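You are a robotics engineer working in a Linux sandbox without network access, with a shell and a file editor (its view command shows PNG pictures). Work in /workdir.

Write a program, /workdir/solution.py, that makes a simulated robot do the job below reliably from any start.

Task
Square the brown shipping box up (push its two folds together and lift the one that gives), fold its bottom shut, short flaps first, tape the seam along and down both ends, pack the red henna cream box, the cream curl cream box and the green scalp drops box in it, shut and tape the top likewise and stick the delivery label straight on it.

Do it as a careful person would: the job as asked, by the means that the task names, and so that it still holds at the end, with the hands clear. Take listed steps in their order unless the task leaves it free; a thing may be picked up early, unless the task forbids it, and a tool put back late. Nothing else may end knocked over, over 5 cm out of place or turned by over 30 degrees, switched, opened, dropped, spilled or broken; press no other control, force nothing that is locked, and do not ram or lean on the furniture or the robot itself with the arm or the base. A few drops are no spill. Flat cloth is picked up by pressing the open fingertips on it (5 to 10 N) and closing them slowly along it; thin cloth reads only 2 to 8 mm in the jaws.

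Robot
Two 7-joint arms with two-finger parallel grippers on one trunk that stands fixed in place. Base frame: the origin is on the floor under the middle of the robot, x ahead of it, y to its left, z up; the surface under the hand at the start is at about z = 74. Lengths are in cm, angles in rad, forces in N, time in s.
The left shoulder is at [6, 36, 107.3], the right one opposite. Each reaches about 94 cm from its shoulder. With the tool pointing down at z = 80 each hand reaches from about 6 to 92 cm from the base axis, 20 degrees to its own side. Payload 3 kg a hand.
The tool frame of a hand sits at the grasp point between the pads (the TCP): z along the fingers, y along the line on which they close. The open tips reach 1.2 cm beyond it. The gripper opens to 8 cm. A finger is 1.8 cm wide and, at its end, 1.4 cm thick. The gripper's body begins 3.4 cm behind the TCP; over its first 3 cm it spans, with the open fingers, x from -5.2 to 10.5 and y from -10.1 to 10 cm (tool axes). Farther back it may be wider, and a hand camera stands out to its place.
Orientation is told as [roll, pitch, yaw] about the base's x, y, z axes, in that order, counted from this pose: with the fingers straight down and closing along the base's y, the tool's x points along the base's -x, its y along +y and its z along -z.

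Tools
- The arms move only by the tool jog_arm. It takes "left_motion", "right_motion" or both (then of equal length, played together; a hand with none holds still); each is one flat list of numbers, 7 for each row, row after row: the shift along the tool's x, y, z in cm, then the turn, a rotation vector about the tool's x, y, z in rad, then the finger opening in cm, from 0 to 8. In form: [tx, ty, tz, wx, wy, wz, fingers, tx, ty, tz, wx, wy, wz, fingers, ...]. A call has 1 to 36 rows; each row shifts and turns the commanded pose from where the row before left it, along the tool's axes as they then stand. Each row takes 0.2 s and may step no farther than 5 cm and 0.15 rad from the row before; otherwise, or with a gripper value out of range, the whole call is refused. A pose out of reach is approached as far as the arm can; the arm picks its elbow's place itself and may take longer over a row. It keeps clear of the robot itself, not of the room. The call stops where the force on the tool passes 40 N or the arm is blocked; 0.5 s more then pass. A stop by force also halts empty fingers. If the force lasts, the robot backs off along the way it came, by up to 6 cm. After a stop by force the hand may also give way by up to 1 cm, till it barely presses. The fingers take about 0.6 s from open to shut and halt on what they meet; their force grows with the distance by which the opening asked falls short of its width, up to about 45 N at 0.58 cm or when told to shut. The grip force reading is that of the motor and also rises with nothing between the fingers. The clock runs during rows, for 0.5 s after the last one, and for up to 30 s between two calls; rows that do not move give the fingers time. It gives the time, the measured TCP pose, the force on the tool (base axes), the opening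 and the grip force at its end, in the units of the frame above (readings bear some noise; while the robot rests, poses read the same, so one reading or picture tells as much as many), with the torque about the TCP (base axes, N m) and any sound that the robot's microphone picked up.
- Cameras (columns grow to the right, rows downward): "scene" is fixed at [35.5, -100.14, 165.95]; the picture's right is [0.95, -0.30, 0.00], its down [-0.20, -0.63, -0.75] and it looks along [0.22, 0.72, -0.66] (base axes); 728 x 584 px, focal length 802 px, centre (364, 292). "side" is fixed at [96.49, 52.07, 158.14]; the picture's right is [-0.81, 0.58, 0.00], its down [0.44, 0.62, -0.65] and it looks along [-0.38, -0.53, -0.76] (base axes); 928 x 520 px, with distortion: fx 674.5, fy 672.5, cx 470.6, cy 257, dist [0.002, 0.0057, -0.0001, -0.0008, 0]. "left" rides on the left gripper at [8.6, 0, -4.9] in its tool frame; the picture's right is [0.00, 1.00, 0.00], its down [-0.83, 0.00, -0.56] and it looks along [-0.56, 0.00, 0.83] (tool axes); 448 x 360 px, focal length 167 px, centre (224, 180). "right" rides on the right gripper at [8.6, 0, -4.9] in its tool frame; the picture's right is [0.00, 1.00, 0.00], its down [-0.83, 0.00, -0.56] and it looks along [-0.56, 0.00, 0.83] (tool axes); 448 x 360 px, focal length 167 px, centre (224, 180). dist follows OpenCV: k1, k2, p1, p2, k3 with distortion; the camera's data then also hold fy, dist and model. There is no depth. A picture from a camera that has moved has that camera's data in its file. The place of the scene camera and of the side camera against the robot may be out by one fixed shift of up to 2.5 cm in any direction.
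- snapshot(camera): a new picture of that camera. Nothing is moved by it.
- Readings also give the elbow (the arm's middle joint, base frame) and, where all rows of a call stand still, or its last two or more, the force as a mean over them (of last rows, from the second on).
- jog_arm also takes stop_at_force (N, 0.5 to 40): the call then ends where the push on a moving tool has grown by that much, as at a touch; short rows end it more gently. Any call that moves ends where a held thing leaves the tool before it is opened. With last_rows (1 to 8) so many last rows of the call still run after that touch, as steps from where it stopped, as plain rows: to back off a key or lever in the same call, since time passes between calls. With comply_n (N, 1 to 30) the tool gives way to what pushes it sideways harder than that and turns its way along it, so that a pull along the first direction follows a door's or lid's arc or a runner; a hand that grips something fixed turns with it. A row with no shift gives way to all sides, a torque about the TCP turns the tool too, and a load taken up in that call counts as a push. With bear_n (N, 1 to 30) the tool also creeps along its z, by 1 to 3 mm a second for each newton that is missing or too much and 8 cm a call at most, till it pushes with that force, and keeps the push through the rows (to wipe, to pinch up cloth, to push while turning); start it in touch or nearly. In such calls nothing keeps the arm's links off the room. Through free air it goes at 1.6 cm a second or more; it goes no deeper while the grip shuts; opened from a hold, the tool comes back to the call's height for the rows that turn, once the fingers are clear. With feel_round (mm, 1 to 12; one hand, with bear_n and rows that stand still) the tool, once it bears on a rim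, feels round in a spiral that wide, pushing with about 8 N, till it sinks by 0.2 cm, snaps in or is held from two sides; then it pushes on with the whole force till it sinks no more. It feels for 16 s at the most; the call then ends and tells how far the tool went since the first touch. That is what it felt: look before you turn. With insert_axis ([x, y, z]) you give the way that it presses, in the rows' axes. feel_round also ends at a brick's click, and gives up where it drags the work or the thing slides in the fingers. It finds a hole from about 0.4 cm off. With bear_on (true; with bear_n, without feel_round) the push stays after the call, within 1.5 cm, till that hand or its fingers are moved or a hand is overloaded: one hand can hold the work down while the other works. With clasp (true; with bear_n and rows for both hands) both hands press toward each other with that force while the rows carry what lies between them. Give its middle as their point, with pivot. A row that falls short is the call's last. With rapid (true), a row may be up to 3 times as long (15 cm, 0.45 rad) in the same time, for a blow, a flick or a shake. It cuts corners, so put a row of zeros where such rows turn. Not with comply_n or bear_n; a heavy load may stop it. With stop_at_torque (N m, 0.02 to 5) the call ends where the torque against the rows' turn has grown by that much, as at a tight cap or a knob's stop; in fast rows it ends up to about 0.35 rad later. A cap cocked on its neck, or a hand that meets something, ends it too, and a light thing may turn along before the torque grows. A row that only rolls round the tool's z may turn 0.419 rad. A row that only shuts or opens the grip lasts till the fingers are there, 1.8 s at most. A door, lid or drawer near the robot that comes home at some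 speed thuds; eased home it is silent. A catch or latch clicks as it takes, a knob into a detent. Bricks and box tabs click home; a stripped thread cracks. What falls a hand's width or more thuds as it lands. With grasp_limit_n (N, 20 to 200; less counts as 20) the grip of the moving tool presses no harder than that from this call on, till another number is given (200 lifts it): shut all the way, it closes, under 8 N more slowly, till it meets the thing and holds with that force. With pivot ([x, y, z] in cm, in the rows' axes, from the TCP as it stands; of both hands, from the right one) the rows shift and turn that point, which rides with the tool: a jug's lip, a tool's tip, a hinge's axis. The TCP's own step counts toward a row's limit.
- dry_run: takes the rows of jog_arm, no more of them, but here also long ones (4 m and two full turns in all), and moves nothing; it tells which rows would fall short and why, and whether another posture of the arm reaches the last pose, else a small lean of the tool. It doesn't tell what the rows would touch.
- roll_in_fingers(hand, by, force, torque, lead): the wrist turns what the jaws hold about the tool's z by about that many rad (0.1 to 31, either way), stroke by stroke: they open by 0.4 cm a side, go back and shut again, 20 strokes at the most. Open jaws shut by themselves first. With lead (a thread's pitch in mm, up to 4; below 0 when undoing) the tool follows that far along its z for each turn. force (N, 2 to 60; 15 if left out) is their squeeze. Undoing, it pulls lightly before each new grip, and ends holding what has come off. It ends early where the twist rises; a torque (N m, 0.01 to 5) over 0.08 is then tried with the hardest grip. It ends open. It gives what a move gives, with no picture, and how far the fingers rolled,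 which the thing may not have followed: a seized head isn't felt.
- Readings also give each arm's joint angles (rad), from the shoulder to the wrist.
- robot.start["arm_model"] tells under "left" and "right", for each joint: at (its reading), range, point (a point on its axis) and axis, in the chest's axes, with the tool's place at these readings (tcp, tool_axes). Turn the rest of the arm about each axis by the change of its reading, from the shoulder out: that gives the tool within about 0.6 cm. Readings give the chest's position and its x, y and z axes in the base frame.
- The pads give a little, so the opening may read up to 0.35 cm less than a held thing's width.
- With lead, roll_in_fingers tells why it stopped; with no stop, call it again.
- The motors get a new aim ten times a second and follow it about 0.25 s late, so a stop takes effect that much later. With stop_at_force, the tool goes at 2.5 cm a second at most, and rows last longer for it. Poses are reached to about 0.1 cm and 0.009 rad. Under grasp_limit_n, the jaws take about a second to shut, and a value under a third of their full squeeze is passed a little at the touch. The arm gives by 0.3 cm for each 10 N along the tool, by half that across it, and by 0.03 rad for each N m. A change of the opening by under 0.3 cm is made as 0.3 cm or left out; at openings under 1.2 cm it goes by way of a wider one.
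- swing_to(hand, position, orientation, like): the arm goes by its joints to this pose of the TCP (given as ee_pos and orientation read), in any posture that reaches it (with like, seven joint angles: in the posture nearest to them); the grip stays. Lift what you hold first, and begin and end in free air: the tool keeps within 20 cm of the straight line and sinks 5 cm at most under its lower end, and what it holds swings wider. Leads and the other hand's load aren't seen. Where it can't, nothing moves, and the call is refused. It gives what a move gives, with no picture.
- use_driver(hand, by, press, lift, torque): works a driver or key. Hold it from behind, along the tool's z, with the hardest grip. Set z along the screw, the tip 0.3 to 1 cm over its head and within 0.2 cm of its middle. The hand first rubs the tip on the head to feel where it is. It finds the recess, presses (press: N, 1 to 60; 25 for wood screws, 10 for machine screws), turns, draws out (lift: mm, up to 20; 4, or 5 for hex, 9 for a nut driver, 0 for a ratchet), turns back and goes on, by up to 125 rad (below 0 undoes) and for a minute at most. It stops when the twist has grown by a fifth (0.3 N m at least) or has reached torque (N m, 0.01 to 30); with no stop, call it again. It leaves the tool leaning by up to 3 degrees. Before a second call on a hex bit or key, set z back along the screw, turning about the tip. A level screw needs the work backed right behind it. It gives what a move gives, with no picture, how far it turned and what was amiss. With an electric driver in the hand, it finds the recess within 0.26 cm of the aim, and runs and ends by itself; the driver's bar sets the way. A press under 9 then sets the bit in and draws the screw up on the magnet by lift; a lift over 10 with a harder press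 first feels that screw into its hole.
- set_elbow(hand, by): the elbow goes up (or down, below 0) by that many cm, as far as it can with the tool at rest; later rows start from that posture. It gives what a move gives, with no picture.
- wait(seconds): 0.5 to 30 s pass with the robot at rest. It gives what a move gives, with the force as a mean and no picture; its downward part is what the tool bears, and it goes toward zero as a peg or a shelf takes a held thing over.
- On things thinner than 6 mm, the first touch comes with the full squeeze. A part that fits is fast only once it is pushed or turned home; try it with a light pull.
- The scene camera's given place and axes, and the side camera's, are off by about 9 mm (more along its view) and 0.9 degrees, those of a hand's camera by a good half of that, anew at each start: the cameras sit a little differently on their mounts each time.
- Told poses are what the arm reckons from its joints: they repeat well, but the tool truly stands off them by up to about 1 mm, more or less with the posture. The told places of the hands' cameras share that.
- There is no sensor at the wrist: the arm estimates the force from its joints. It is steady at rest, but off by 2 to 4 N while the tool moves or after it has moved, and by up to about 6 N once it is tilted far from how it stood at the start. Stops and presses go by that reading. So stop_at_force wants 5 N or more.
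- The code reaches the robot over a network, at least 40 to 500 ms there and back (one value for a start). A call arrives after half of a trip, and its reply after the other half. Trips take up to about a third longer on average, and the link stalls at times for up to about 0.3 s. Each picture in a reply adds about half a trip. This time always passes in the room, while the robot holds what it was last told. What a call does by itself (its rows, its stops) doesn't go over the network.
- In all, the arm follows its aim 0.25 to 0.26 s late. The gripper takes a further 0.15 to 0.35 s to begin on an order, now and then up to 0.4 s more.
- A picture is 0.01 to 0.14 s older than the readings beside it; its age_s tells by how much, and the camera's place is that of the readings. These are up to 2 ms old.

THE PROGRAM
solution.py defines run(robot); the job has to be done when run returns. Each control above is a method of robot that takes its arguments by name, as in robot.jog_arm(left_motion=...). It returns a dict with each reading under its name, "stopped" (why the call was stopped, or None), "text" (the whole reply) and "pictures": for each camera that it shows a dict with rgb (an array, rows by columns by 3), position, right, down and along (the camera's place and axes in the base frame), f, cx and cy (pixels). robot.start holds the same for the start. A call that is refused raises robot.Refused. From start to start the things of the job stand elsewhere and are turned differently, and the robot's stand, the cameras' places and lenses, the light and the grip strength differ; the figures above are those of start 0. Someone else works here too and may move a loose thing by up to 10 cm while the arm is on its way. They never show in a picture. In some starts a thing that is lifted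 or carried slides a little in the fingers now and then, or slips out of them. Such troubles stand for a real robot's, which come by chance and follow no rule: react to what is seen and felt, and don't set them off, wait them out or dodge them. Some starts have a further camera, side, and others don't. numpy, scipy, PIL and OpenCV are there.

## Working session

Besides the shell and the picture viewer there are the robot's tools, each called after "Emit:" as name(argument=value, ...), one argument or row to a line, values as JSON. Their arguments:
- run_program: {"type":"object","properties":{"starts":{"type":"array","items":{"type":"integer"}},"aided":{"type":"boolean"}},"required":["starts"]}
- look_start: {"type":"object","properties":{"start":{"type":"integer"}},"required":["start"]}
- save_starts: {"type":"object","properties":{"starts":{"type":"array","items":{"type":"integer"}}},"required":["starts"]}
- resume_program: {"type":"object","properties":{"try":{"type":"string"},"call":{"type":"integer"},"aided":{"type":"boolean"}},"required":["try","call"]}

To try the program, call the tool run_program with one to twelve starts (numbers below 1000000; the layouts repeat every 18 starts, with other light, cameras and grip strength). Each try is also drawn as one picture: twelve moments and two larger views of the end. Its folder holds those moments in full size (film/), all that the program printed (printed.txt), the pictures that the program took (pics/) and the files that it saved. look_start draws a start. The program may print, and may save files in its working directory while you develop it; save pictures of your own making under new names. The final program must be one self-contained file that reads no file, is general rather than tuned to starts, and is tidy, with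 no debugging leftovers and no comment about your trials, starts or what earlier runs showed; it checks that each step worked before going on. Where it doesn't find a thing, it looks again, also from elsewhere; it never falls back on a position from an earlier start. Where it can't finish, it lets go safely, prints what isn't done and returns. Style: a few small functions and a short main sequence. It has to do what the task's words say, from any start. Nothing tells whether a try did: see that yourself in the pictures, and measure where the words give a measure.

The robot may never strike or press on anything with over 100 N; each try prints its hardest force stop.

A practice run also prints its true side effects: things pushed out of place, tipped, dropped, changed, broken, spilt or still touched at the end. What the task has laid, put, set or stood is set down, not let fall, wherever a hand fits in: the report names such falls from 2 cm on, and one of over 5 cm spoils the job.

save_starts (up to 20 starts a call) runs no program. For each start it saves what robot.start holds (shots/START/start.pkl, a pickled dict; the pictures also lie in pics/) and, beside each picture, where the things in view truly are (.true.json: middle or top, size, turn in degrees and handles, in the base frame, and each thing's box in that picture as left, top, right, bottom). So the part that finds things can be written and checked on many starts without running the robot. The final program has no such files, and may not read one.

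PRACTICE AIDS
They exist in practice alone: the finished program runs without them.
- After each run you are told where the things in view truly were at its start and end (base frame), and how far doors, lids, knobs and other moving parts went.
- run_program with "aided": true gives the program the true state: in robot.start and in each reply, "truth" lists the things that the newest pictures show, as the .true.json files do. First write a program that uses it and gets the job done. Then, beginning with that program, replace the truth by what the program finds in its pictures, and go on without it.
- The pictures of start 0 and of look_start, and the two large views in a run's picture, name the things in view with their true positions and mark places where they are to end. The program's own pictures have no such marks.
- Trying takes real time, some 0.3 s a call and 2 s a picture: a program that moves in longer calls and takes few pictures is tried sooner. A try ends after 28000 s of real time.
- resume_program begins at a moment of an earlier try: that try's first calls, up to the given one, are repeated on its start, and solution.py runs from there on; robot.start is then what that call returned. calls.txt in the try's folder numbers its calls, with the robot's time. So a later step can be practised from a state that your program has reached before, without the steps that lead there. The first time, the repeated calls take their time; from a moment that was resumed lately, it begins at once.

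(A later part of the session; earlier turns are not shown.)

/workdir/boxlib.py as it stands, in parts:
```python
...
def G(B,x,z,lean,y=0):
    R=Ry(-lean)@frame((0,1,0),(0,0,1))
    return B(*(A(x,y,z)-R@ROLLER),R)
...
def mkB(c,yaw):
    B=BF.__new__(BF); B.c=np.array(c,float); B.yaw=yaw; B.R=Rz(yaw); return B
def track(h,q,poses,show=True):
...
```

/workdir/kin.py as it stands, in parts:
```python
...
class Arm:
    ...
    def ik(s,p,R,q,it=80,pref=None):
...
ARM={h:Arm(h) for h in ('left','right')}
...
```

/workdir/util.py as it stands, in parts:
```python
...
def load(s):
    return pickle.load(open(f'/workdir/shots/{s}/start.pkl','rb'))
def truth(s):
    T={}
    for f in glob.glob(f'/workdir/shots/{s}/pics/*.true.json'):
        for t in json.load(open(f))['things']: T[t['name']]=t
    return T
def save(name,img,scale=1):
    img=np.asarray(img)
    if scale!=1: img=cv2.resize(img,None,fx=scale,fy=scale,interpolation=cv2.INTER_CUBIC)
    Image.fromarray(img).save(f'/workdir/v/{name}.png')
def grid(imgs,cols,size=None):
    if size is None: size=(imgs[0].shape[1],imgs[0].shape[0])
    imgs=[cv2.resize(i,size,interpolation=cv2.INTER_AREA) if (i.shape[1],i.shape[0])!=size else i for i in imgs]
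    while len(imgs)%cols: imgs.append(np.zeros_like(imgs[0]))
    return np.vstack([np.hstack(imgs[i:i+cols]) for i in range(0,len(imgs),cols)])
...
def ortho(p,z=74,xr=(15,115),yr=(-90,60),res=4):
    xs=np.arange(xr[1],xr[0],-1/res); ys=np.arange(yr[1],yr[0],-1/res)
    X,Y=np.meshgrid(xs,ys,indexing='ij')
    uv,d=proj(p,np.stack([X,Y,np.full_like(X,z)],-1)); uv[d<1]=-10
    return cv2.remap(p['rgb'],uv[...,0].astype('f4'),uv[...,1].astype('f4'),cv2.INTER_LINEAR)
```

```bash
cd /workdir; cat xlib.py; cat kin.py; cat util.py; cat mk.sh; cat show.py crop.py; ls runs
```

```text
import numpy as np, cv2, time, pickle, os
from PIL import Image
from scipy.spatial.transform import Rotation as Rot
R0=np.diag([-1.,1,-1])
def rv(v): return Rot.from_rotvec(v).as_matrix()
def Rx(a): return rv([np.radians(a),0,0])
def Ry(a): return rv([0,np.radians(a),0])
def Rz(a): return rv([0,0,np.radians(a)])
def ori(o): return Rot.from_euler('xyz',o).as_matrix()@R0
def eul(R): return Rot.from_matrix(R@R0).as_euler('xyz')
def down(yaw=0): return Rz(yaw)@R0
def A(*a): return np.array(a,float)
def fm(v,n=1): return ','.join(('%.*f'%(n,x)).replace('-0.0','0').replace('0.0','0') if abs(x)<0.05 else '%.*f'%(n,x) for x in v)
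class Bot:
    def __init__(s,robot):
        s.r=robot; s.last=robot.start; s.n=0
        s.cmd={h:s.pose(h) for h in ('left','right')}
        s.gap={h:float(np.clip(s.last[h+'_finger_gap'],0,8)) for h in ('left','right')}
        for h in s.gap:
            if s.last[h+'_grip_force']>8: s.gap[h]=0.
        s.mem={}; s.verbose=True
        f=s.find()
        if f and s.last['t']>0: s.cmd,s.gap,s.mem,s.n=pickle.load(open(f,'rb')); print('resumed state at call',s.n)
        elif s.last['t']>0: print('NO STATE')
    def key(s):
        L=s.last; os.makedirs('/workdir/st',exist_ok=True)
        return '/workdir/st/%.1f_%s.pkl'%(L['t'],'_'.join('%.1f'%v for v in list(L['left_ee_pos'])+list(L['right_ee_pos'])))
    def find(s):
        v=lambda f:np.array([float(x) for x in os.path.basename(f)[:-4].split('_')])
        k=v(s.key()); c=['/workdir/st/'+f for f in os.listdir('/workdir/st') if np.abs(v(f)-k)[1:].max()<0.25 and abs(v(f)[0]-k[0])<0.7]
        return min(c,key=lambda f:(round(abs(v(f)[0]-k[0])/0.25),-os.path.getmtime(f))) if c else None
    def store(s): pickle.dump((s.cmd,s.gap,s.mem,s.n),open(s.key(),'wb'))
    def pose(s,h): return np.array(s.last[h+'_ee_pos']),ori(s.last[h+'_orientation'])
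    def sync(s,h): s.cmd[h]=s.pose(h)
    def plan(s,h,wps,step,turn,ns=None):
        p,R=s.cmd[h]; g=s.gap[h]; out=[]
        for w in wps:
            q=p if w[0] is None else np.array(w[0],float); Q=R if len(w)<2 or w[1] is None else w[1]; g=g if len(w)<3 or w[2] is None else w[2]
            out.append((p,R,q,Q,g,max(1,int(np.ceil(max(np.linalg.norm(q-p)/step,Rot.from_matrix(R.T@Q).magnitude()/turn)-1e-6)))))
            p,R=q,Q
        return out
    def go(s,left=None,right=None,step=3.,turn=0.12,tag='',**kw):
        W={h:(w if isinstance(w,list) else [w]) for h,w in (('left',left),('right',right)) if w is not None}
        P={h:s.plan(h,w,step,turn) for h,w in W.items()}
        m=max(len(p) for p in P.values()); poses={h:[] for h in P}
        for i in range(m):
            n=max(p[i][5] for p in P.values() if i<len(p))
            for h,pl in P.items():
                if i<len(pl):
                    p,R,q,Q,g,_=pl[i]; w=Rot.from_matrix(R.T@Q).as_rotvec()
                    poses[h]+=[(p+(q-p)*k/n,R@rv(w*k/n),g) for k in range(1,n+1)]
                else: poses[h]+=[poses[h][-1]]*n
        N=len(next(iter(poses.values())))
        for a in range(0,N,36):
            args={}
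            for h in poses:
                p,R=s.cmd[h]; rows=[]
                for q,Q,g in poses[h][a:a+36]:
                    rows+=[*(R.T@(q-p)),*Rot.from_matrix(R.T@Q).as_rotvec(),g]; p,R=q,Q
                args[h+'_motion']=[float(x) for x in rows]; s.cmd[h]=(p,R); s.gap[h]=g
            s.last=s.r.jog_arm(**args,**kw); s.n+=1
            s.report(tag,poses)
            if s.last['stopped'] or 'bear_n' in kw or 'comply_n' in kw or 'out of reach' in s.last['text']:
                for h in (('left','right') if s.last['stopped'] else poses): s.sync(h)
            s.store()
            if s.last['stopped'] and 'passed its limit' in s.last['stopped']: raise SystemExit('force stop')
            if s.last['stopped']: break
        return s.last
    def report(s,tag,hs):
        L=s.last; t=f"#{s.n} {tag}"
        for h in hs:
            p,R=s.pose(h); c,C=s.cmd[h]
            t+=f" |{h[0]} {fm(p)} e {fm(p-c)} a{np.degrees(Rot.from_matrix(C.T@R).magnitude()):.0f} F {fm(L[h+'_force'],0)} g{L[h+'_finger_gap']:.1f}"+(f" T {fm(L[h+'_ft_torque'],2)}" if getattr(s,'tq',0) else '')
        extra=[l for l in L['text'].split('\n') if not l.startswith(('t:','left_','right_','chest','left joints','right joints','stops so far'))]
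        if s.verbose or extra or L['stopped']: print(t, ' '.join(extra).replace('the force on the tool','F').split('; the commanded')[0][:200], s.brief())
    def swing(s,h,p,R,like=None):
        kw={} if like is None else dict(like=[float(x) for x in like])
        s.last=s.r.swing_to(hand=h,position=[float(x) for x in p],orientation=[float(x) for x in eul(R)],**kw); s.n+=1
        s.cmd[h]=(np.array(p,float),R); s.report('swing',[h]); print('   q',s.last[h+'_joint angles']); s.sync(h); s.store()
    def wait(s,t=0.5):
        s.last=s.r.wait(seconds=t); s.n+=1; s.report('wait',[]); s.store()
    def snap(s,cam,name=None):
        r=s.r.snapshot(camera=cam); s.n+=1; s.snapr=r; p=r['pictures'][cam]
        if name: pickle.dump(p,open(name+'.pkl','wb'))
        return p
    def things(s,r=None):
        return {t['name'].replace('brown shipping box','box'):t for t in (r or s.last).get('truth',[])}

    def state(s,r=None):
        T=s.things(r); o=[]
        for n,t in T.items():
            if 'now' in t: o.append(''.join(w[0] for w in n.split()[1:])+'=%.0f'%t['now'])
        if 'box' in T: t=T['box']; o.append(f"box{t['centre']} y{t['yaw']} t{t['tilt']}")
        elif 'box inside' in T: o.append(f"in{T['box inside']['top']}")
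        print('     ',' '.join(sorted(o)))
    def brief(s,r=None):
        T=s.things(r); o={}
        for n,t in T.items():
            if 'now' in t:
                k=''.join(w[0] for w in n.split()[1:])
                if k=='bw': o['W']=180-t['now']
                elif k[1]=='w': o['W']=t['now']
                elif abs(t['now'])>1.5: o[k[:2]]=t['now']
        t=' '.join('%s=%.0f'%kv for kv in sorted(o.items()))
        if 'box' in T: b=T['box']; t+=f" B {fm(b['centre'])} y{b['yaw']:.0f} t{b['tilt']}"
        return '|| '+t
    def rel(s,h,*d): return (s.cmd[h][0]+np.array(d,float),)
from xlib import *
from util import load
M=load(0)['arm_model']
class Arm:
    def __init__(s,h):
        m=M[h]; s.h=h; s.q0=np.array(m['at']); s.rng=np.array(m['range']); s.P=np.array(m['point'])+A(0,0,107.3); s.W=np.array(m['axis']); s.W/=np.linalg.norm(s.W,axis=1)[:,None]
        s.p0=np.array(m['tcp'])+A(0,0,107.3); s.R0=Rot.from_matrix(np.array(m['tool_axes']).T).as_matrix()
    def fk(s,q):
        R=np.eye(3); t=np.zeros(3); P=[];W=[]
        for i in range(7):
            P.append(R@s.P[i]+t); W.append(R@s.W[i])
            w=W[-1]; a=q[i]-s.q0[i]; K=np.array([[0,-w[2],w[1]],[w[2],0,-w[0]],[-w[1],w[0],0]]); Q=np.eye(3)+np.sin(a)*K+(1-np.cos(a))*K@K
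            R=Q@R; t=Q@(t-P[-1])+P[-1]
        return R@s.p0+t,R@s.R0,np.array(P),np.array(W)
    def ik(s,p,R,q,it=80,pref=None):
        q=np.array(q,float)
        for k in range(it):
            x,X,P,W=s.fk(q); e=np.r_[(p-x)/50,Rot.from_matrix(R@X.T).as_rotvec()]
            J=np.vstack([np.cross(W,x-P).T/50,W.T]); Jp=J.T@np.linalg.inv(J@J.T+1e-3*np.eye(6))
            dq=Jp@e
            if pref is not None and k<it-10: dq+=(np.eye(7)-Jp@J)@(0.2*(pref-q))
            elif np.linalg.norm(e)<1e-4: break
            q=np.clip(q+dq*min(1,0.4/max(np.abs(dq).max(),1e-9)),s.rng[:,0],s.rng[:,1])
        x,X,P,W=s.fk(q); return q,np.linalg.norm(p-x)+50*Rot.from_matrix(R@X.T).magnitude()
    def margin(s,q): return np.minimum(q-s.rng[:,0],s.rng[:,1]-q).min()
    def solutions(s,p,R,n=30,seed=0):
        g=np.random.default_rng(seed); out=[]
        for i in range(n):
            q=np.array([0,0.3,0,2,0,0.9,-0.8])+g.uniform(-1,1,7)*A(1,.6,1,.6,2.5,1,2.5); q=np.clip(q,s.rng[:,0],s.rng[:,1])
            q,e=s.ik(p,R,q,60,pref=A(0,0.3,0,1.8,0,1.2,-0.8))
            if e<0.1 and not any(np.abs(q-o).max()<0.5 for o in out): out.append(q)
        return sorted(out,key=lambda q:-s.margin(q))
ARM={h:Arm(h) for h in ('left','right')}
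def frame(z,x):
    z=np.array(z,float); z/=np.linalg.norm(z); x=np.array(x,float); x=x-z*(x@z); x/=np.linalg.norm(x); return np.column_stack([x,np.cross(z,x),z])
def show(h,p,R,n=20):
    a=ARM[h]; S=a.solutions(np.array(p,float),R,n)
    print(h,fm(p),'z',fm(R[:,2]),'x',fm(R[:,0]))
    for q in S[:3]:
        P=a.fk(q)[2]; print('    q',fm(q,2),'m %.2f'%a.margin(q),'elbow',fm(P[3],0),'wrist',fm(P[5],0))
import pickle, json, glob, numpy as np, cv2
from PIL import Image
def load(s):
    return pickle.load(open(f'/workdir/shots/{s}/start.pkl','rb'))
def truth(s):
    T={}
    for f in glob.glob(f'/workdir/shots/{s}/pics/*.true.json'):
        for t in json.load(open(f))['things']: T[t['name']]=t
    return T
def save(name,img,scale=1):
    img=np.asarray(img)
    if scale!=1: img=cv2.resize(img,None,fx=scale,fy=scale,interpolation=cv2.INTER_CUBIC)
    Image.fromarray(img).save(f'/workdir/v/{name}.png')
def grid(imgs,cols,size=None):
    if size is None: size=(imgs[0].shape[1],imgs[0].shape[0])
    imgs=[cv2.resize(i,size,interpolation=cv2.INTER_AREA) if (i.shape[1],i.shape[0])!=size else i for i in imgs]
    while len(imgs)%cols: imgs.append(np.zeros_like(imgs[0]))
    return np.vstack([np.hstack(imgs[i:i+cols]) for i in range(0,len(imgs),cols)])
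def proj(p,P):
    d=np.asarray(P,float)-p['position']; z=d@p['along']
    return np.stack([p['cx']+p['f']*(d@p['right'])/z, p['cy']+p.get('fy',p['f'])*(d@p['down'])/z],-1), z
def ortho(p,z=74,xr=(15,115),yr=(-90,60),res=4):
    xs=np.arange(xr[1],xr[0],-1/res); ys=np.arange(yr[1],yr[0],-1/res)
    X,Y=np.meshgrid(xs,ys,indexing='ij')
    uv,d=proj(p,np.stack([X,Y,np.full_like(X,z)],-1)); uv[d<1]=-10
    return cv2.remap(p['rgb'],uv[...,0].astype('f4'),uv[...,1].astype('f4'),cv2.INTER_LINEAR)
#!/bin/bash
cd /workdir; (echo "import sys; sys.path.insert(0,'/workdir')"; echo "from xlib import *"; cat "$@") > solution.py
import sys,glob,os
from util import *
def rundir(k=None):
    ds=sorted(glob.glob('/workdir/runs/*'),key=lambda d:int(os.path.basename(d).split('_')[0]))
    return ds[-1] if k in (None,'-') else [d for d in ds if int(os.path.basename(d).split('_')[0])==int(k)][0]
if __name__=='__main__':
    d=rundir(sys.argv[1]); pat=sys.argv[2]; cols=int(sys.argv[3]); w=int(sys.argv[4]) if len(sys.argv)>4 else 600
    fs=[f for p in pat.split(',') for f in sorted(glob.glob(f'{d}/{p}')) if f.endswith(('png','jpg'))]
    if len(sys.argv)>5: fs=eval('fs['+sys.argv[5]+']')
    ims=[]
    for f in fs:
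        i=np.array(Image.open(f).convert('RGB')); h=int(w*0.8); s=min(w/i.shape[1],h/i.shape[0])
        i=cv2.resize(i,None,fx=s,fy=s,interpolation=cv2.INTER_CUBIC if s>1 else cv2.INTER_AREA)
        i=(255*(i/255.)**0.8).astype('u1')
        o=np.zeros((h,w,3),'u1'); o[:min(h,i.shape[0]),:min(w,i.shape[1])]=i[:h,:w]
        cv2.putText(o,os.path.basename(f)[:-4],(4,16),0,0.5,(255,255,0),1); ims.append(o)
    save('a',grid(ims,cols)); print(d,len(ims))
import sys,glob,os
from util import *
from show import rundir
# crop.py RUN pattern cols width cx cy cz halfsize [slice] : crops fixed-camera pictures round a 3D point
d=rundir(sys.argv[1]); cols=int(sys.argv[3]); w=int(sys.argv[4]); c=np.array([float(x) for x in sys.argv[5:8]]); r=float(sys.argv[8])
fs=[f for p in sys.argv[2].split(',') for f in sorted(glob.glob(f'{d}/pics/*{p}.png')) if not os.path.basename(f).startswith('000')]
if len(sys.argv)>9: fs=eval('fs['+sys.argv[9]+']')
ims=[]
for f in fs:
    p={k:np.array(v) for k,v in json.load(open(f[:-3]+'json')).items()}; i=np.array(Image.open(f).convert('RGB'))
    uv,z=proj(p,c); h=r*p['f']/z; s=w/2/h
    o=cv2.warpAffine(i,np.array([[s,0,w/2-s*uv[0]],[0,s,w*.4-s*uv[1]]]),(w,int(w*.8)),flags=cv2.INTER_CUBIC)
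    o=(255*(o/255.)**0.7).astype('u1'); cv2.putText(o,os.path.basename(f)[:-4],(4,16),0,0.5,(255,255,0),1); ims.append(o)
save('a',grid(ims,cols)); print(d,len(ims))
002_start0
003_start5
004_start5
005_start5
006_start5
007_start5
008_start5
009_start0
010_start0
011_start5
012_start5
013_start5
014_start5
015_start5
016_start5
017_start5
018_start5
019_start5
020_start5
021_start5
022_start5
023_start5
024_start5
025_start5
026_start5
027_start5
028_start5
```

```bash
cd /workdir; cat e1.py; cat runs/028_start5/printed.txt | cut -c1-220 | tail -45; ls runs/028_start5/pics; python3 crop.py 28 side,scene 2 700 56 -9 90 28
```

```text
from boxlib import *
def run(robot):
    b=Bot(robot); b.tq=1
    B=BF(b); print(B.c,B.yaw)
    RL=Rx(-30)@down(-90)
    b.go(left=[B(-6.5,0,5),B(-8,12,10,Rx(-15)@down(-45),0),B(-1,10,5,RL),B(-1,7.2,2.5,RL)])
    b.go(left=B(-1,7.2,1.1),step=0.5)
    for x,z,l in ((0,1.25,-10),(-6,1.25,8),(-11.5,1.25,25),(-12.6,1.2,32),(-13,0.7,38),(-12.9,0,42),(-12.7,-1.5,45),(-12.7,-3,45),(-12.7,-4,45)):
        b.go(right=G(B,x,z,l),step=1)
        if b.last['right_finger_gap']>2.5: break
    b.snap('scene')
    for x,z,l in ((-14.5,-4,42),(-16,-4,35),(-17.5,-4,28),(-19,-4,20),(-21,-3,10)):
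        b.go(right=G(B,x,z,l),step=1)
    b.snap('scene')
    b.go(right=[G(B,-21,6,0),G(B,-10,8,0,-25)],left=B(-1,10,8))
    b.go(left=[B(-22,10,16,down(0)),B(-26,0,6,down(0))]); b.snap('left'); b.snap('side'); b.wait()
resumed state at call 94
[56.2  -8.65 92.65] -13.0
#95  |l 56.9,-1.6,95.6 e 0,-0.2,0.5 a1 F -0,-1,1 g0.0 T 0.22,04,0.08  || W=88 bb=90 fb=90 lb=90 rb=90 B 53.9,-17.0,87.6 y-13 t90
#96  |l 56.9,-1.6,94.4 e 0,-0.2,0.6 a1 F -0,-3,7 g0.0 T 0.53,0.16,0.17  || W=88 bb=90 fb=90 lb=90 rb=90 B 53.9,-17.0,87.6 y-13 t90
#97  |r 62.7,-10.1,112.8 e -0.1,0.1,0.3 a1 F 0,-0,5 g2.2 T 0.86,0.39,-0.14 heard: rip, rip || W=88 bb=90 fb=90 lb=90 rb=90 B 53.9,-16.9,87.6 y-13 t90
#98  |r 51.0,-7.4,114.1 e 0,0,0.4 a0 F 1,2,6 g2.2 T 0.52,-0.23,-0.22 heard: rip || W=88 bb=90 fb=90 lb=90 rb=90 B 53.9,-16.9,87.6 y-13 t90
#99  |r 39.9,-4.9,113.3 e 0,0,0.3 a1 F 1,2,5 g2.2 T 0.30,-0.66,-0.24 heard: rip, rip || W=88 bb=90 fb=90 lb=90 rb=90 B 53.9,-16.9,87.6 y-13 t90
#100  |r 36.7,-4.1,112.5 e 0,0,0.3 a1 F 1,3,2 g2.2 T 0.49,-0.86,-0.16  || W=88 bb=90 fb=90 lb=90 rb=90 B 53.9,-16.9,87.6 y-13 t90
#101  |r 34.4,-3.5,111.3 e 0,0.1,0.5 a2 F -1,1,7 g2.2 T 0.41,-1.30,-0.26  || W=88 bb=90 fb=90 lb=90 rb=90 B 53.9,-16.9,87.6 y-13 t90
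#102  |r 33.3,-3.3,110.0 e -0.1,0.1,0.6 a3 F -2,1,13 g2.2 T 0.17,-1.42,0.08  || W=88 bb=90 fb=90 lb=90 rb=90 B 53.9,-16.9,87.6 y-13 t90
#103  |r 32.7,-3.1,107.9 e 0,0.1,0.5 a3 F -0,0,9 g2.4 T 0.10,-1.83,-0.14 heard: rip || W=88 bb=90 fb=90 lb=90 rb=90 B 53.9,-16.9,87.6 y-13 t90
#104  |r 32.7,-3.2,106.5 e 0,0.1,0.6 a3 F -3,0,11 g2.6 T -0.12,-1.95,-0.18  || W=88 bb=90 fb=90 lb=90 rb=90 B 53.9,-16.9,87.6 y-13 t90
#106  |r 31.9,-2.9,106.0 e 0.1,0.1,0.6 a4 F 2,1,9 g2.8 T 01,-2.30,-0.09  || W=88 bb=90 fb=90 lb=90 rb=90 B 53.9,-16.9,87.6 y-13 t90
#107  |r 32.5,-3.0,107.2 e 0,0.1,0.6 a4 F -0,2,10 g2.9 T -0.10,-2.31,-0.41  || W=88 bb=90 fb=90 lb=90 rb=90 B 53.9,-16.9,87.6 y-13 t90
#108  |r 33.3,-3.2,108.2 e 0.1,0.1,0.8 a5 F 0,0,13 g3.0 T -0.17,-2.80,-0.35  || W=88 bb=90 fb=90 lb=90 rb=90 B 53.9,-16.9,87.6 y-13 t90
#109  |r 34.4,-3.5,109.2 e 0,0.1,1.0 a6 F -3,-0,20 g3.2 T -0.30,-2.71,-0.32  || W=88 bb=90 fb=90 lb=90 rb=90 B 53.9,-16.9,87.6 y-13 t90
#110  |r 35.8,-3.8,110.6 e 0.1,0.1,1.1 a6 F -0,1,21 g3.4 T -0.28,-2.91,-0.54  || W=88 bb=90 fb=90 lb=90 rb=90 B 53.9,-16.9,87.6 y-13 t90
#112  |l 57.5,1.2,101.1 e 0,-0.1,0.4 a1 F 1,-2,1 g0.0 T 0.15,03,0.08 |r 44.2,-31.6,120.2 e 0,-0.1,0 a0 F -0,2,-4 g2.2 T 0.40,-0.08,-0.15 heard: rip, snap || W=88 bb=90 fb=90 lb=90 rb=90 B 54.0,-16.9,87.6 y-13 t90
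#113  |l 30.9,-3.0,98.9 e 0,-0.1,0.2 a0 F -1,-1,1 g0.0 T 0.18,0.07,02  || W=88 bb=90 fb=90 ft=2 lb=90 rb=90 B 54.0,-16.9,87.6 y-13 t90
#116 wait  || W=88 bb=90 fb=90 ft=2 lb=90 rb=90 B 54.0,-16.9,87.6 y-13 t90
143_scene.json
143_scene.png
149_scene.json
149_scene.png
152_left.json
152_left.png
153_side.json
153_side.png
/workdir/runs/028_start5 3
```

View /workdir/v/a.png

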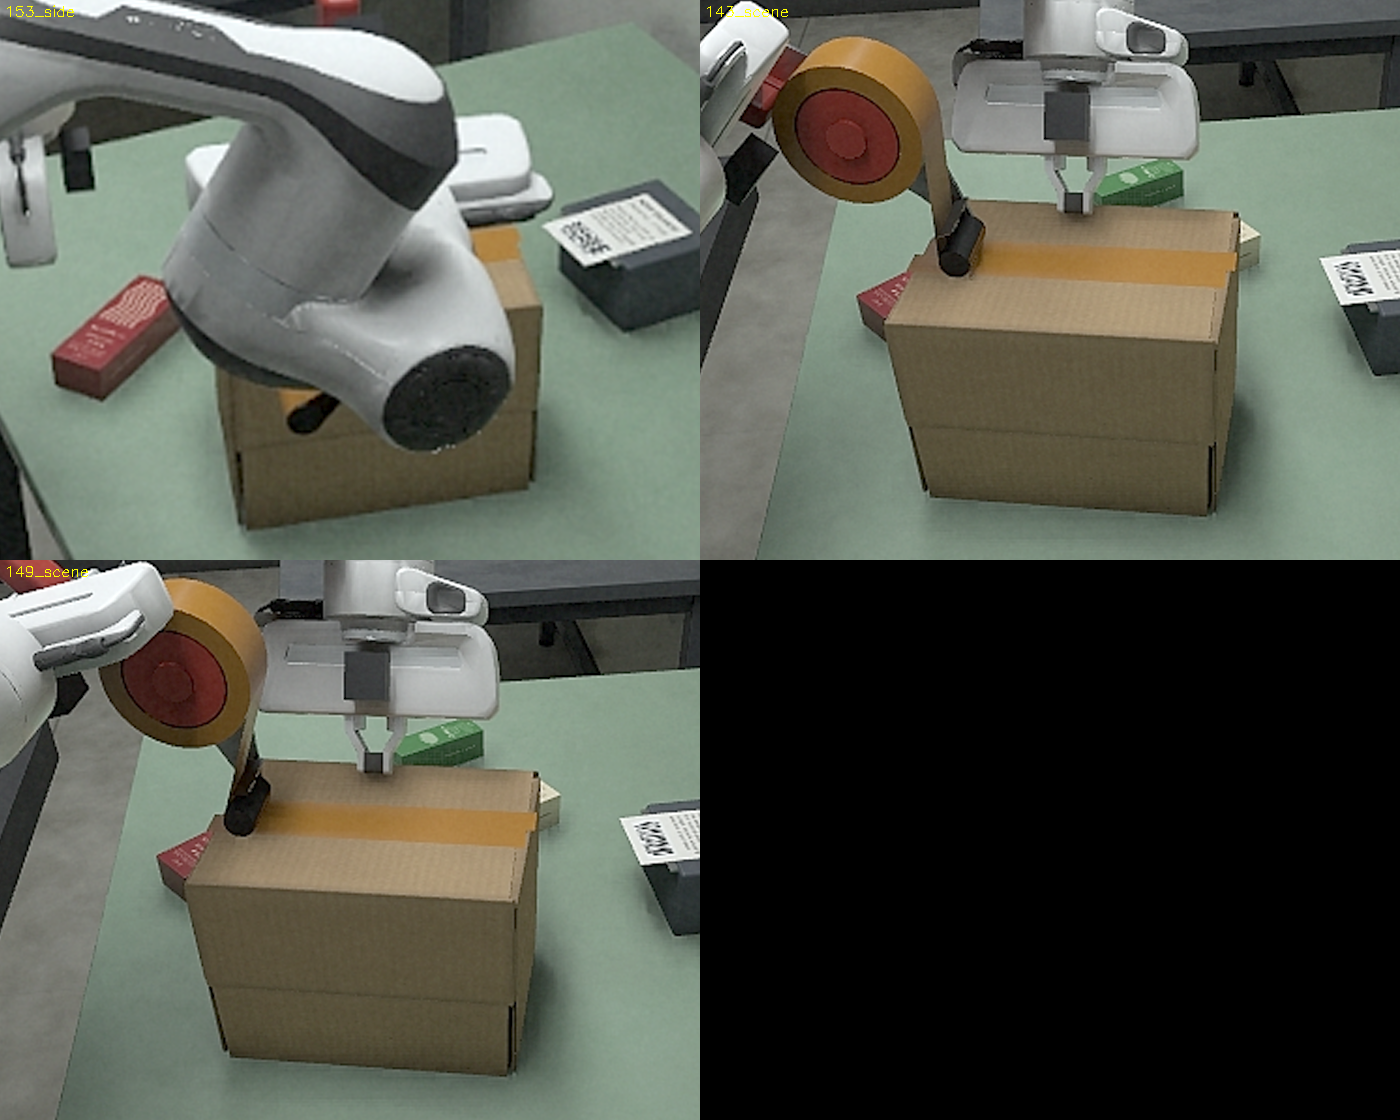

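```bash
cd /workdir
cat > lay.py <<'E'
from util import *
ims=[]
for s in range(18):
    st=load(s); P=st['pictures']; o=ortho(P['scene'],74.5,(15,105),(-85,60),3).copy()
    T=truth(s)
    def px(p): return (int((60-p[1])*3),int((105-p[0])*3))
    for n,t in T.items():
        if 'size' in t and 'centre' in t and 'yaw' in t and ('cream' in n or 'drops' in n or 'label' in n or 'gun' in n):
            c=np.array(t['centre'][:2]); a=np.radians(t['yaw']); R=np.array([[np.cos(a),-np.sin(a)],[np.sin(a),np.cos(a)]])
            q=[px(c+R@np.array([i*t['size'][0],j*t['size'][1]])/2) for i,j in((1,1),(1,-1),(-1,-1),(-1,1))]
            cv2.polylines(o,[np.array(q)],True,(0,0,255),1)
    cv2.circle(o,px((60,-12)),3,(255,0,255),-1)
    cv2.putText(o,str(s)+(' side' if 'side' in P else ''),(4,16),0,0.6,(255,255,0),2); ims.append(o)
save('a',grid(ims,4))
E
python3 lay.py
```

```text
(no output)
```

View /workdir/v/a.png

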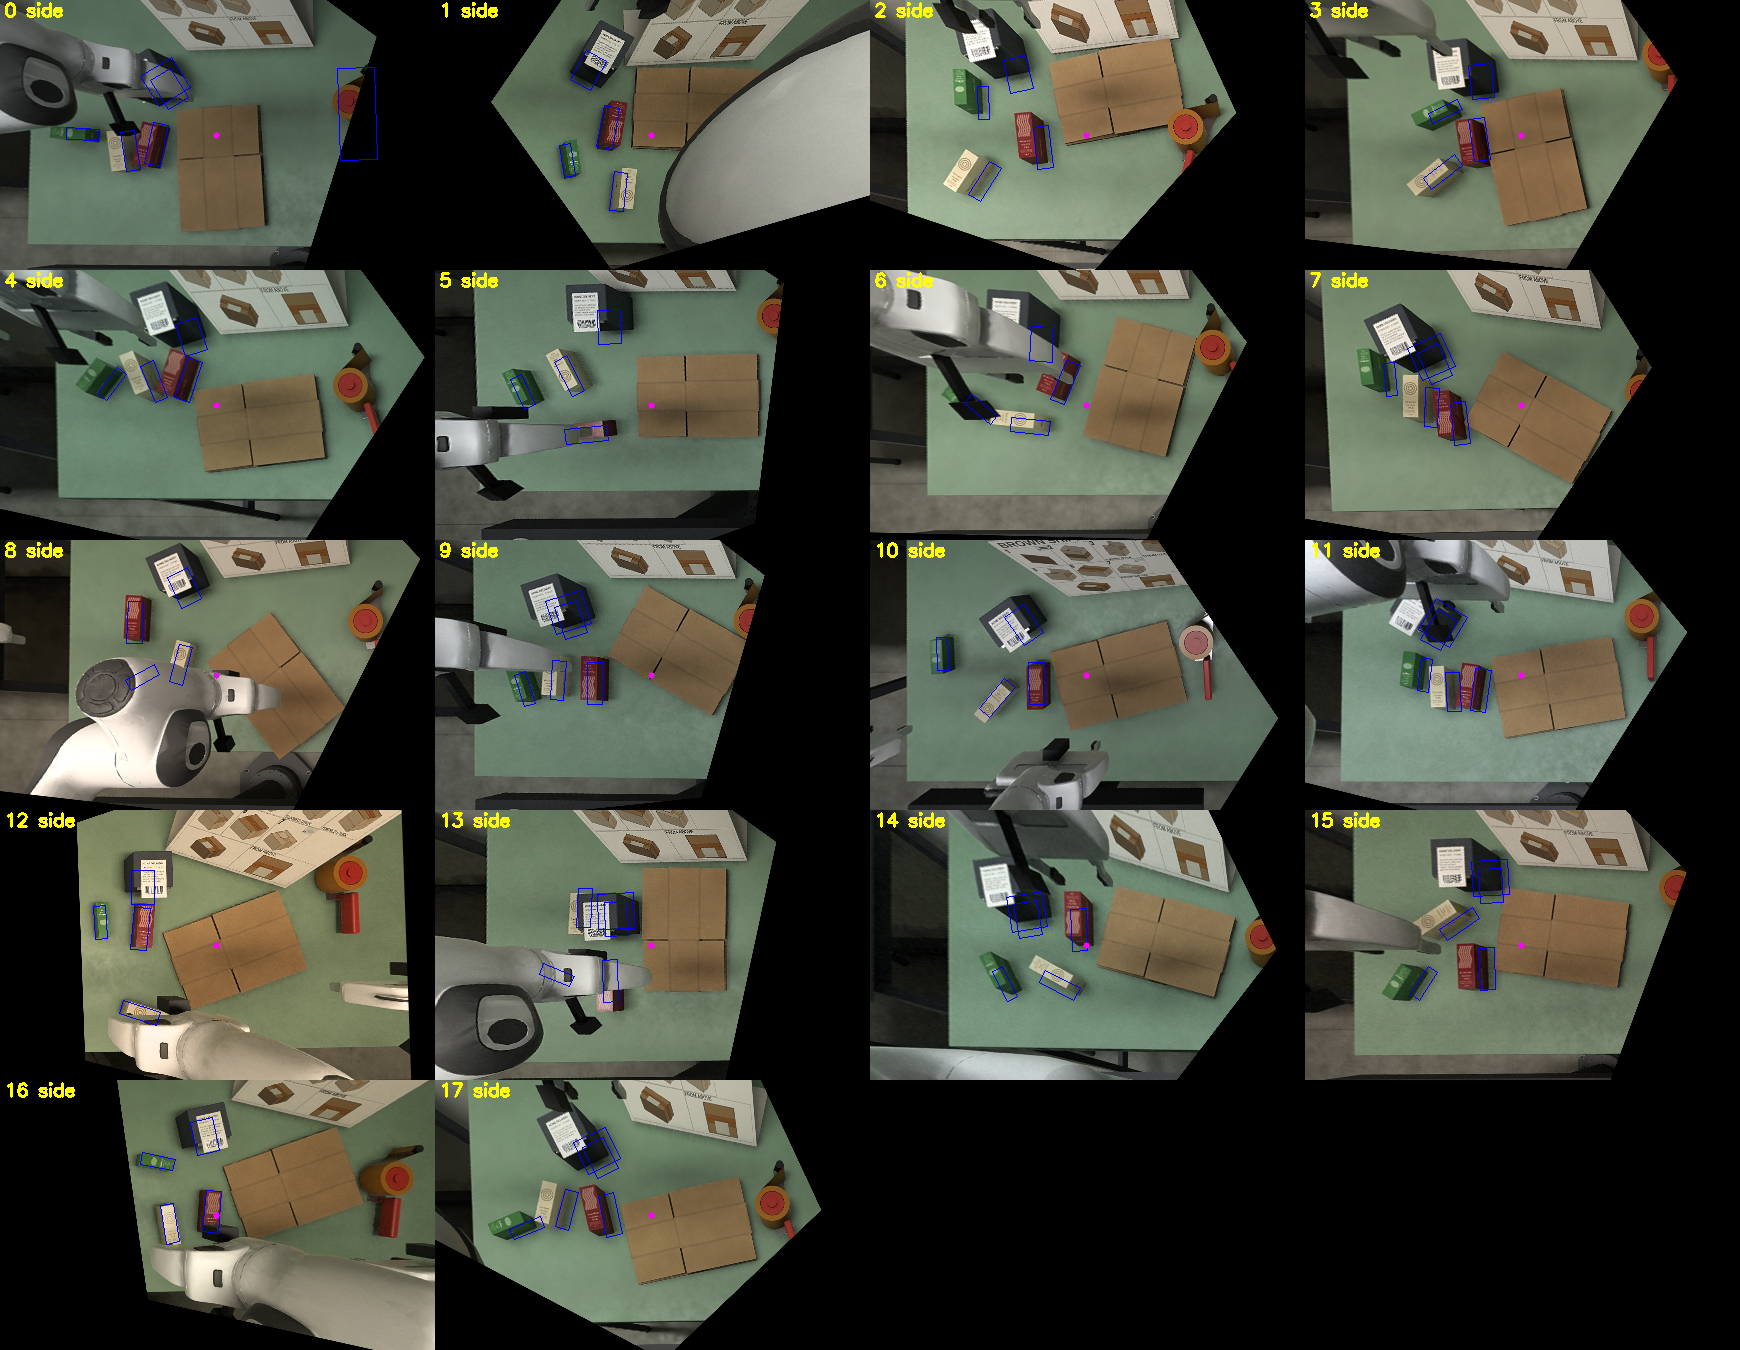

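```bash
cd /workdir; cat > ik1.py <<'E'
from boxlib import *
import sys
a=ARM['right']
def seq(B): return [G(B,x,z,l) for x,z,l in ((13,-4.5,5),(13,1.3,5),(0,1.3,8),(-12,1.3,10),(-13,0.7,45),(-13,0,65),(-13,-4.5,65),(-18,-4.5,65))]
for rim in (92.65,84.4):
  for yaw in (0,-20,-40,-60):
    row=[]
    for c in ((50,-10),(56,-10),(56,-20),(62,-15)):
        B=mkB((*c,rim),yaw); S=seq(B)
        q,e=a.ik(S[0][0],S[0][1],[-0.3,0.9,-0.3,1.8,1.5,1.5,-0.8],100,pref=A(-0.3,0.7,0,1.8,1.3,1.5,-0.8))
        ms,q2=track('right',q,S,False); row.append('%s %.2f q%s'%(c,min(ms),fm(q2,1)))
    print(rim,yaw,' | '.join(row))
E
time python3 ik1.py; grep -n "swing\|  q" runs/024_start5/printed.txt | head; sed -n 1,16p runs/024_start5/printed.txt | cut -c1-170
```

```text
92.65 0 (50, -10) -117.19 q1.7,-1.2,2.9,3.0,2.9,-0.2,2.1 | (56, -10) -60.61 q1.0,-1.7,0.4,3.0,2.0,0.8,0.3 | (56, -20) -39.65 q-0.5,-1.2,0.1,3.0,1.3,2.0,-0.4 | (62, -15) -9.31 q-0.2,-0.4,0.2,3.0,1.6,1.6,-0.7
92.65 -20 (50, -10) -23.58 q1.5,-0.4,-0.3,3.0,2.9,1.1,-1.3 | (56, -10) -11.01 q0.6,-0.4,0.5,3.0,2.9,1.2,-0.9 | (56, -20) -75.57 q-2.9,-1.7,-2.3,3.0,-1.2,3.1,0 | (62, -15) -4.61 q0.2,-0.4,0.6,3.0,2.7,1.3,-0.8
92.65 -40 (50, -10) -20.70 q0,-1.7,1.8,2.5,2.9,0.3,1.0 | (56, -10) -26.37 q-0.2,-1.7,1.8,2.5,2.9,0.5,0.8 | (56, -20) -33.06 q1.2,-0.2,-0.1,3.0,2.9,1.2,-1.2 | (62, -15) -27.91 q0.3,-0.1,0.7,2.8,2.9,1.1,-1.2
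92.65 -60 (50, -10) -11.70 q-0.6,-1.7,1.7,1.9,2.8,-0.1,1.1 | (56, -10) -11.48 q-0.7,-1.7,1.7,1.9,2.9,0,1.0 | (56, -20) -12.96 q-0.5,-1.7,1.8,2.3,2.9,0.2,1.0 | (62, -15) -17.74 q-0.7,-1.7,1.7,2.0,2.9,0.2,0.9
84.4 0 (50, -10) -69.08 q1.6,-1.5,2.9,3.0,2.9,-0.2,2.1 | (56, -10) -9.56 q-0.1,0,0.4,3.0,1.9,1.6,-1.1 | (56, -20) -9.77 q-0.3,0,0,3.0,1.3,1.6,-1.1 | (62, -15) 0.04 q-0.2,0.1,0.2,3.0,1.6,1.6,-1.1
84.4 -20 (50, -10) -23.19 q0.5,0.1,0.7,3.0,2.9,1.6,-1.2 | (56, -10) -1.23 q0.1,0.2,0.9,3.0,2.9,1.5,-1.2 | (56, -20) -22.89 q0.3,-0.1,0.4,3.0,2.6,1.6,-1.1 | (62, -15) 0.05 q0,0.1,0.6,3.0,2.6,1.5,-1.2
84.4 -40 (50, -10) -45.75 q-0.3,1.3,1.1,2.7,2.9,1.6,-2.3 | (56, -10) -31.57 q-0.4,1.2,1.2,2.6,2.9,1.4,-2.2 | (56, -20) -22.58 q-0.5,0.7,1.2,2.9,2.9,1.5,-1.8 | (62, -15) -15.96 q-0.4,0.9,1.2,2.7,2.9,1.3,-1.9
84.4 -60 (50, -10) -68.87 q-0.1,1.7,1.2,2.3,2.8,1.7,-2.6 | (56, -10) -53.44 q-0.2,1.7,1.3,2.3,2.8,1.6,-2.6 | (56, -20) -52.70 q-0.4,1.5,1.2,2.6,2.9,1.6,-2.4 | (62, -15) -39.51 q-0.4,1.6,1.2,2.3,2.8,1.4,-2.5
resumed state at call 67
[56.2  -8.65 92.65] -13.0
#68  |l 50.7,-5.1,94.1 e 0,-0.1,0.4 a1 F -2,-0,9 g3.0  || W=88 bb=90 fb=90 ft=5 lb=90 rb=90 B 53.9,-17.0,87.6 y-13 t90
#69  |r 77.4,-58.5,77.0 e -0.1,0,0.1 a0 F -1,0,-0 g6.0  || W=88 bb=90 fb=90 ft=5 lb=90 rb=90 B 53.9,-17.0,87.6 y-13 t90
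#70  |r 77.3,-58.5,76.9 e -0.2,0,0 a0 F -1,1,-0 g2.2  || W=88 bb=90 fb=90 ft=5 lb=90 rb=90 B 53.9,-17.0,87.6 y-13 t90
#71 wait  || W=88 bb=90 fb=90 ft=5 lb=90 rb=90 B 53.9,-17.0,87.6 y-13 t90
#72  |r 66.0,-48.0,118.0 e 0,0,0 a1 F -0,1,-5 g2.2  || W=88 bb=90 fb=90 ft=5 lb=90 rb=90 B 53.9,-17.0,87.6 y-13 t90
#73  |r 74.0,-12.8,107.0 e -0.2,-0.1,-0.2 a0 F 1,2,-3 g2.2  || W=88 bb=90 fb=90 ft=4 lb=90 rb=90 B 53.9,-17.0,87.6 y-13 t90
#77  |r 72.0,-12.5,107.1 e 0.3,-0.3,-0.1 a2 F 0,1,-4 g2.2 stopped in row 1 (right hand): F changed by as much as was asked || W=88 bb=88 fb=88 lb=90 rb=90 B 53.9,-17.1,87
#78 wait  || W=88 bb=88 fb=88 lb=90 rb=90 B 53.9,-17.1,87.6 y-13 t90
#81 wait  || W=88 bb=88 fb=88 lb=90 rb=90 B 53.9,-17.1,87.6 y-13 t90
real	0m1.942s
user	0m2.055s
sys	0m0.044s
```

```bash
cd /workdir; cat > ik1.py <<'E'
from boxlib import *
import sys
a=ARM['right']
def seq(B): return [G(B,x,z,l) for x,z,l in ((13,-4.5,5),(13,1.3,5),(0,1.3,8),(-12,1.3,10),(-13,0.7,45),(-13,0,65),(-13,-4.5,65),(-18,-4.5,65))]
for rim in (92.65,84.4):
  for yaw in (10,20,30,45,60):
    row=[]
    for c in ((50,-10),(50,-20),(56,-10),(56,-20),(62,-15)):
        B=mkB((*c,rim),yaw); S=seq(B)
        q,e=a.ik(S[0][0],S[0][1],[-0.3,0.9,-0.3,1.8,1.5,1.5,-0.8],100,pref=A(-0.3,0.7,0,1.8,1.3,1.5,-0.8))
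        ms,q2=track('right',q,S,False); row.append('%s %.2f/%.2f'%(c,min(ms[:3]),min(ms[3:])))
    print(rim,yaw,' | '.join(row))
B=mkB((54,-15,92.65),30); S=seq(B); q,e=a.ik(S[0][0],S[0][1],[-0.3,0.9,-0.3,1.8,1.5,1.5,-0.8],100,pref=A(-0.3,0.7,0,1.8,1.3,1.5,-0.8)); track('right',q,S)
B=mkB((54,-15,84.4),30); S=seq(B); q,e=a.ik(S[0][0],S[0][1],[-0.3,0.9,-0.3,1.8,1.5,1.5,-0.8],100,pref=A(-0.3,0.7,0,1.8,1.3,1.5,-0.8)); track('right',q,S)
E
time python3 ik1.py
```

```text
92.65 10 (50, -10) 0.73/-47.76 | (50, -20) 0.73/-16.74 | (56, -10) 0.93/-15.18 | (56, -20) 0.93/-2.99 | (62, -15) 0.90/0.07
92.65 20 (50, -10) 0.85/-11.52 | (50, -20) 0.87/0.06 | (56, -10) 0.98/0.06 | (56, -20) 1.01/0.20 | (62, -15) 0.75/0.28
92.65 30 (50, -10) 0.99/0.11 | (50, -20) 1.00/0.29 | (56, -10) 0.86/0.28 | (56, -20) 0.91/0.44 | (62, -15) 0.32/0.52
92.65 45 (50, -10) 0.93/0.47 | (50, -20) 0.90/0.64 | (56, -10) 0.63/0.65 | (56, -20) 0.74/0.78 | (62, -15) -71.65/-231.58
92.65 60 (50, -10) 0.79/0.76 | (50, -20) 0.72/0.64 | (56, -10) -78.19/-218.04 | (56, -20) 0.31/0.58 | (62, -15) -11.30/0.38
84.4 10 (50, -10) 0.71/-17.61 | (50, -20) 0.72/-7.36 | (56, -10) 0.91/-0.81 | (56, -20) 0.92/0.06 | (62, -15) 0.78/0.16
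84.4 20 (50, -10) 0.84/-1.32 | (50, -20) 0.85/0.12 | (56, -10) 0.86/0.14 | (56, -20) 0.88/0.26 | (62, -15) 0.63/0.35
84.4 30 (50, -10) 0.95/0.18 | (50, -20) 0.98/0.33 | (56, -10) 0.74/0.34 | (56, -20) 0.78/0.48 | (62, -15) -0.33/0.56
84.4 45 (50, -10) 0.81/0.50 | (50, -20) 0.88/0.66 | (56, -10) 0.50/0.68 | (56, -20) 0.62/0.84 | (62, -15) -72.18/-211.27
84.4 60 (50, -10) 0.67/0.86 | (50, -20) 0.78/0.77 | (56, -10) -69.72/-229.33 | (56, -20) -0.30/0.74 | (62, -15) -12.13/-217.51
66.7,-7.7,107.9 q 00,0.76,0.16,1.35,1.26,1.87,0.93 m 0.97 e 0.0 elb 34,-35,125 wr 71,-29,112
66.7,-7.7,113.7 q 02,0.69,0.17,1.33,1.29,1.89,1.02 m 1.04 e 0.0 elb 32,-35,127 wr 70,-30,118
54.6,-14.7,113.7 q -0.11,0.30,0.12,1.90,1.22,1.96,0.75 m 1.13 e 0.0 elb 23,-37,135 wr 59,-36,119
43.6,-21.0,113.7 q -0.19,01,0.06,2.27,1.10,2.06,0.57 m 0.77 e 0.0 elb 14,-37,139 wr 49,-42,120
32.9,-27.2,109.5 q -0.28,-0.16,-0.05,2.56,0.87,2.10,-0.24 m 0.48 e 0.0 elb 9,-37,140 wr 39,-47,117
28.7,-29.6,104.0 q -0.30,-0.11,-0.11,2.66,0.72,2.02,-0.75 m 0.37 e 0.0 elb 10,-38,140 wr 36,-49,112
28.7,-29.6,99.5 q -0.29,02,-0.10,2.66,0.71,1.93,-0.84 m 0.38 e 0.0 elb 14,-39,139 wr 37,-49,108
24.4,-32.1,99.5 q -0.35,04,-0.16,2.74,0.58,1.94,-0.89 m 0.30 e 0.0 elb 12,-40,139 wr 33,-51,108
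66.7,-7.7,99.6 q 02,0.88,0.13,1.33,1.24,1.85,0.82 m 0.84 e 0.0 elb 36,-34,121 wr 71,-29,105
66.7,-7.7,105.4 q 01,0.79,0.14,1.35,1.26,1.87,0.90 m 0.94 e 0.0 elb 34,-35,124 wr 71,-29,110
54.6,-14.7,105.5 q -0.07,0.42,0.09,1.92,1.17,1.91,0.60 m 1.12 e 0.0 elb 26,-37,133 wr 60,-36,112
43.6,-21.0,105.5 q -0.15,0.16,03,2.29,1.04,1.96,0.41 m 0.75 e 0.0 elb 19,-38,137 wr 50,-41,113
32.9,-27.2,101.3 q -0.25,04,05,2.57,0.82,1.95,-0.41 m 0.47 e 0.0 elb 15,-39,139 wr 40,-47,109
28.7,-29.6,95.7 q -0.30,0.14,-0.08,2.64,0.70,1.85,-0.92 m 0.39 e 0.0 elb 18,-40,137 wr 37,-48,104
28.7,-29.6,91.2 q -0.29,0.29,-0.07,2.61,0.70,1.77,-0.99 m 0.43 e 0.0 elb 22,-41,135 wr 38,-48,100
24.4,-32.1,91.2 q -0.34,0.25,-0.14,2.69,0.59,1.76,-1.05 m 0.35 e 0.0 elb 20,-42,136 wr 34,-50,100
real	0m2.586s
user	0m2.640s
sys	0m0.068s
```

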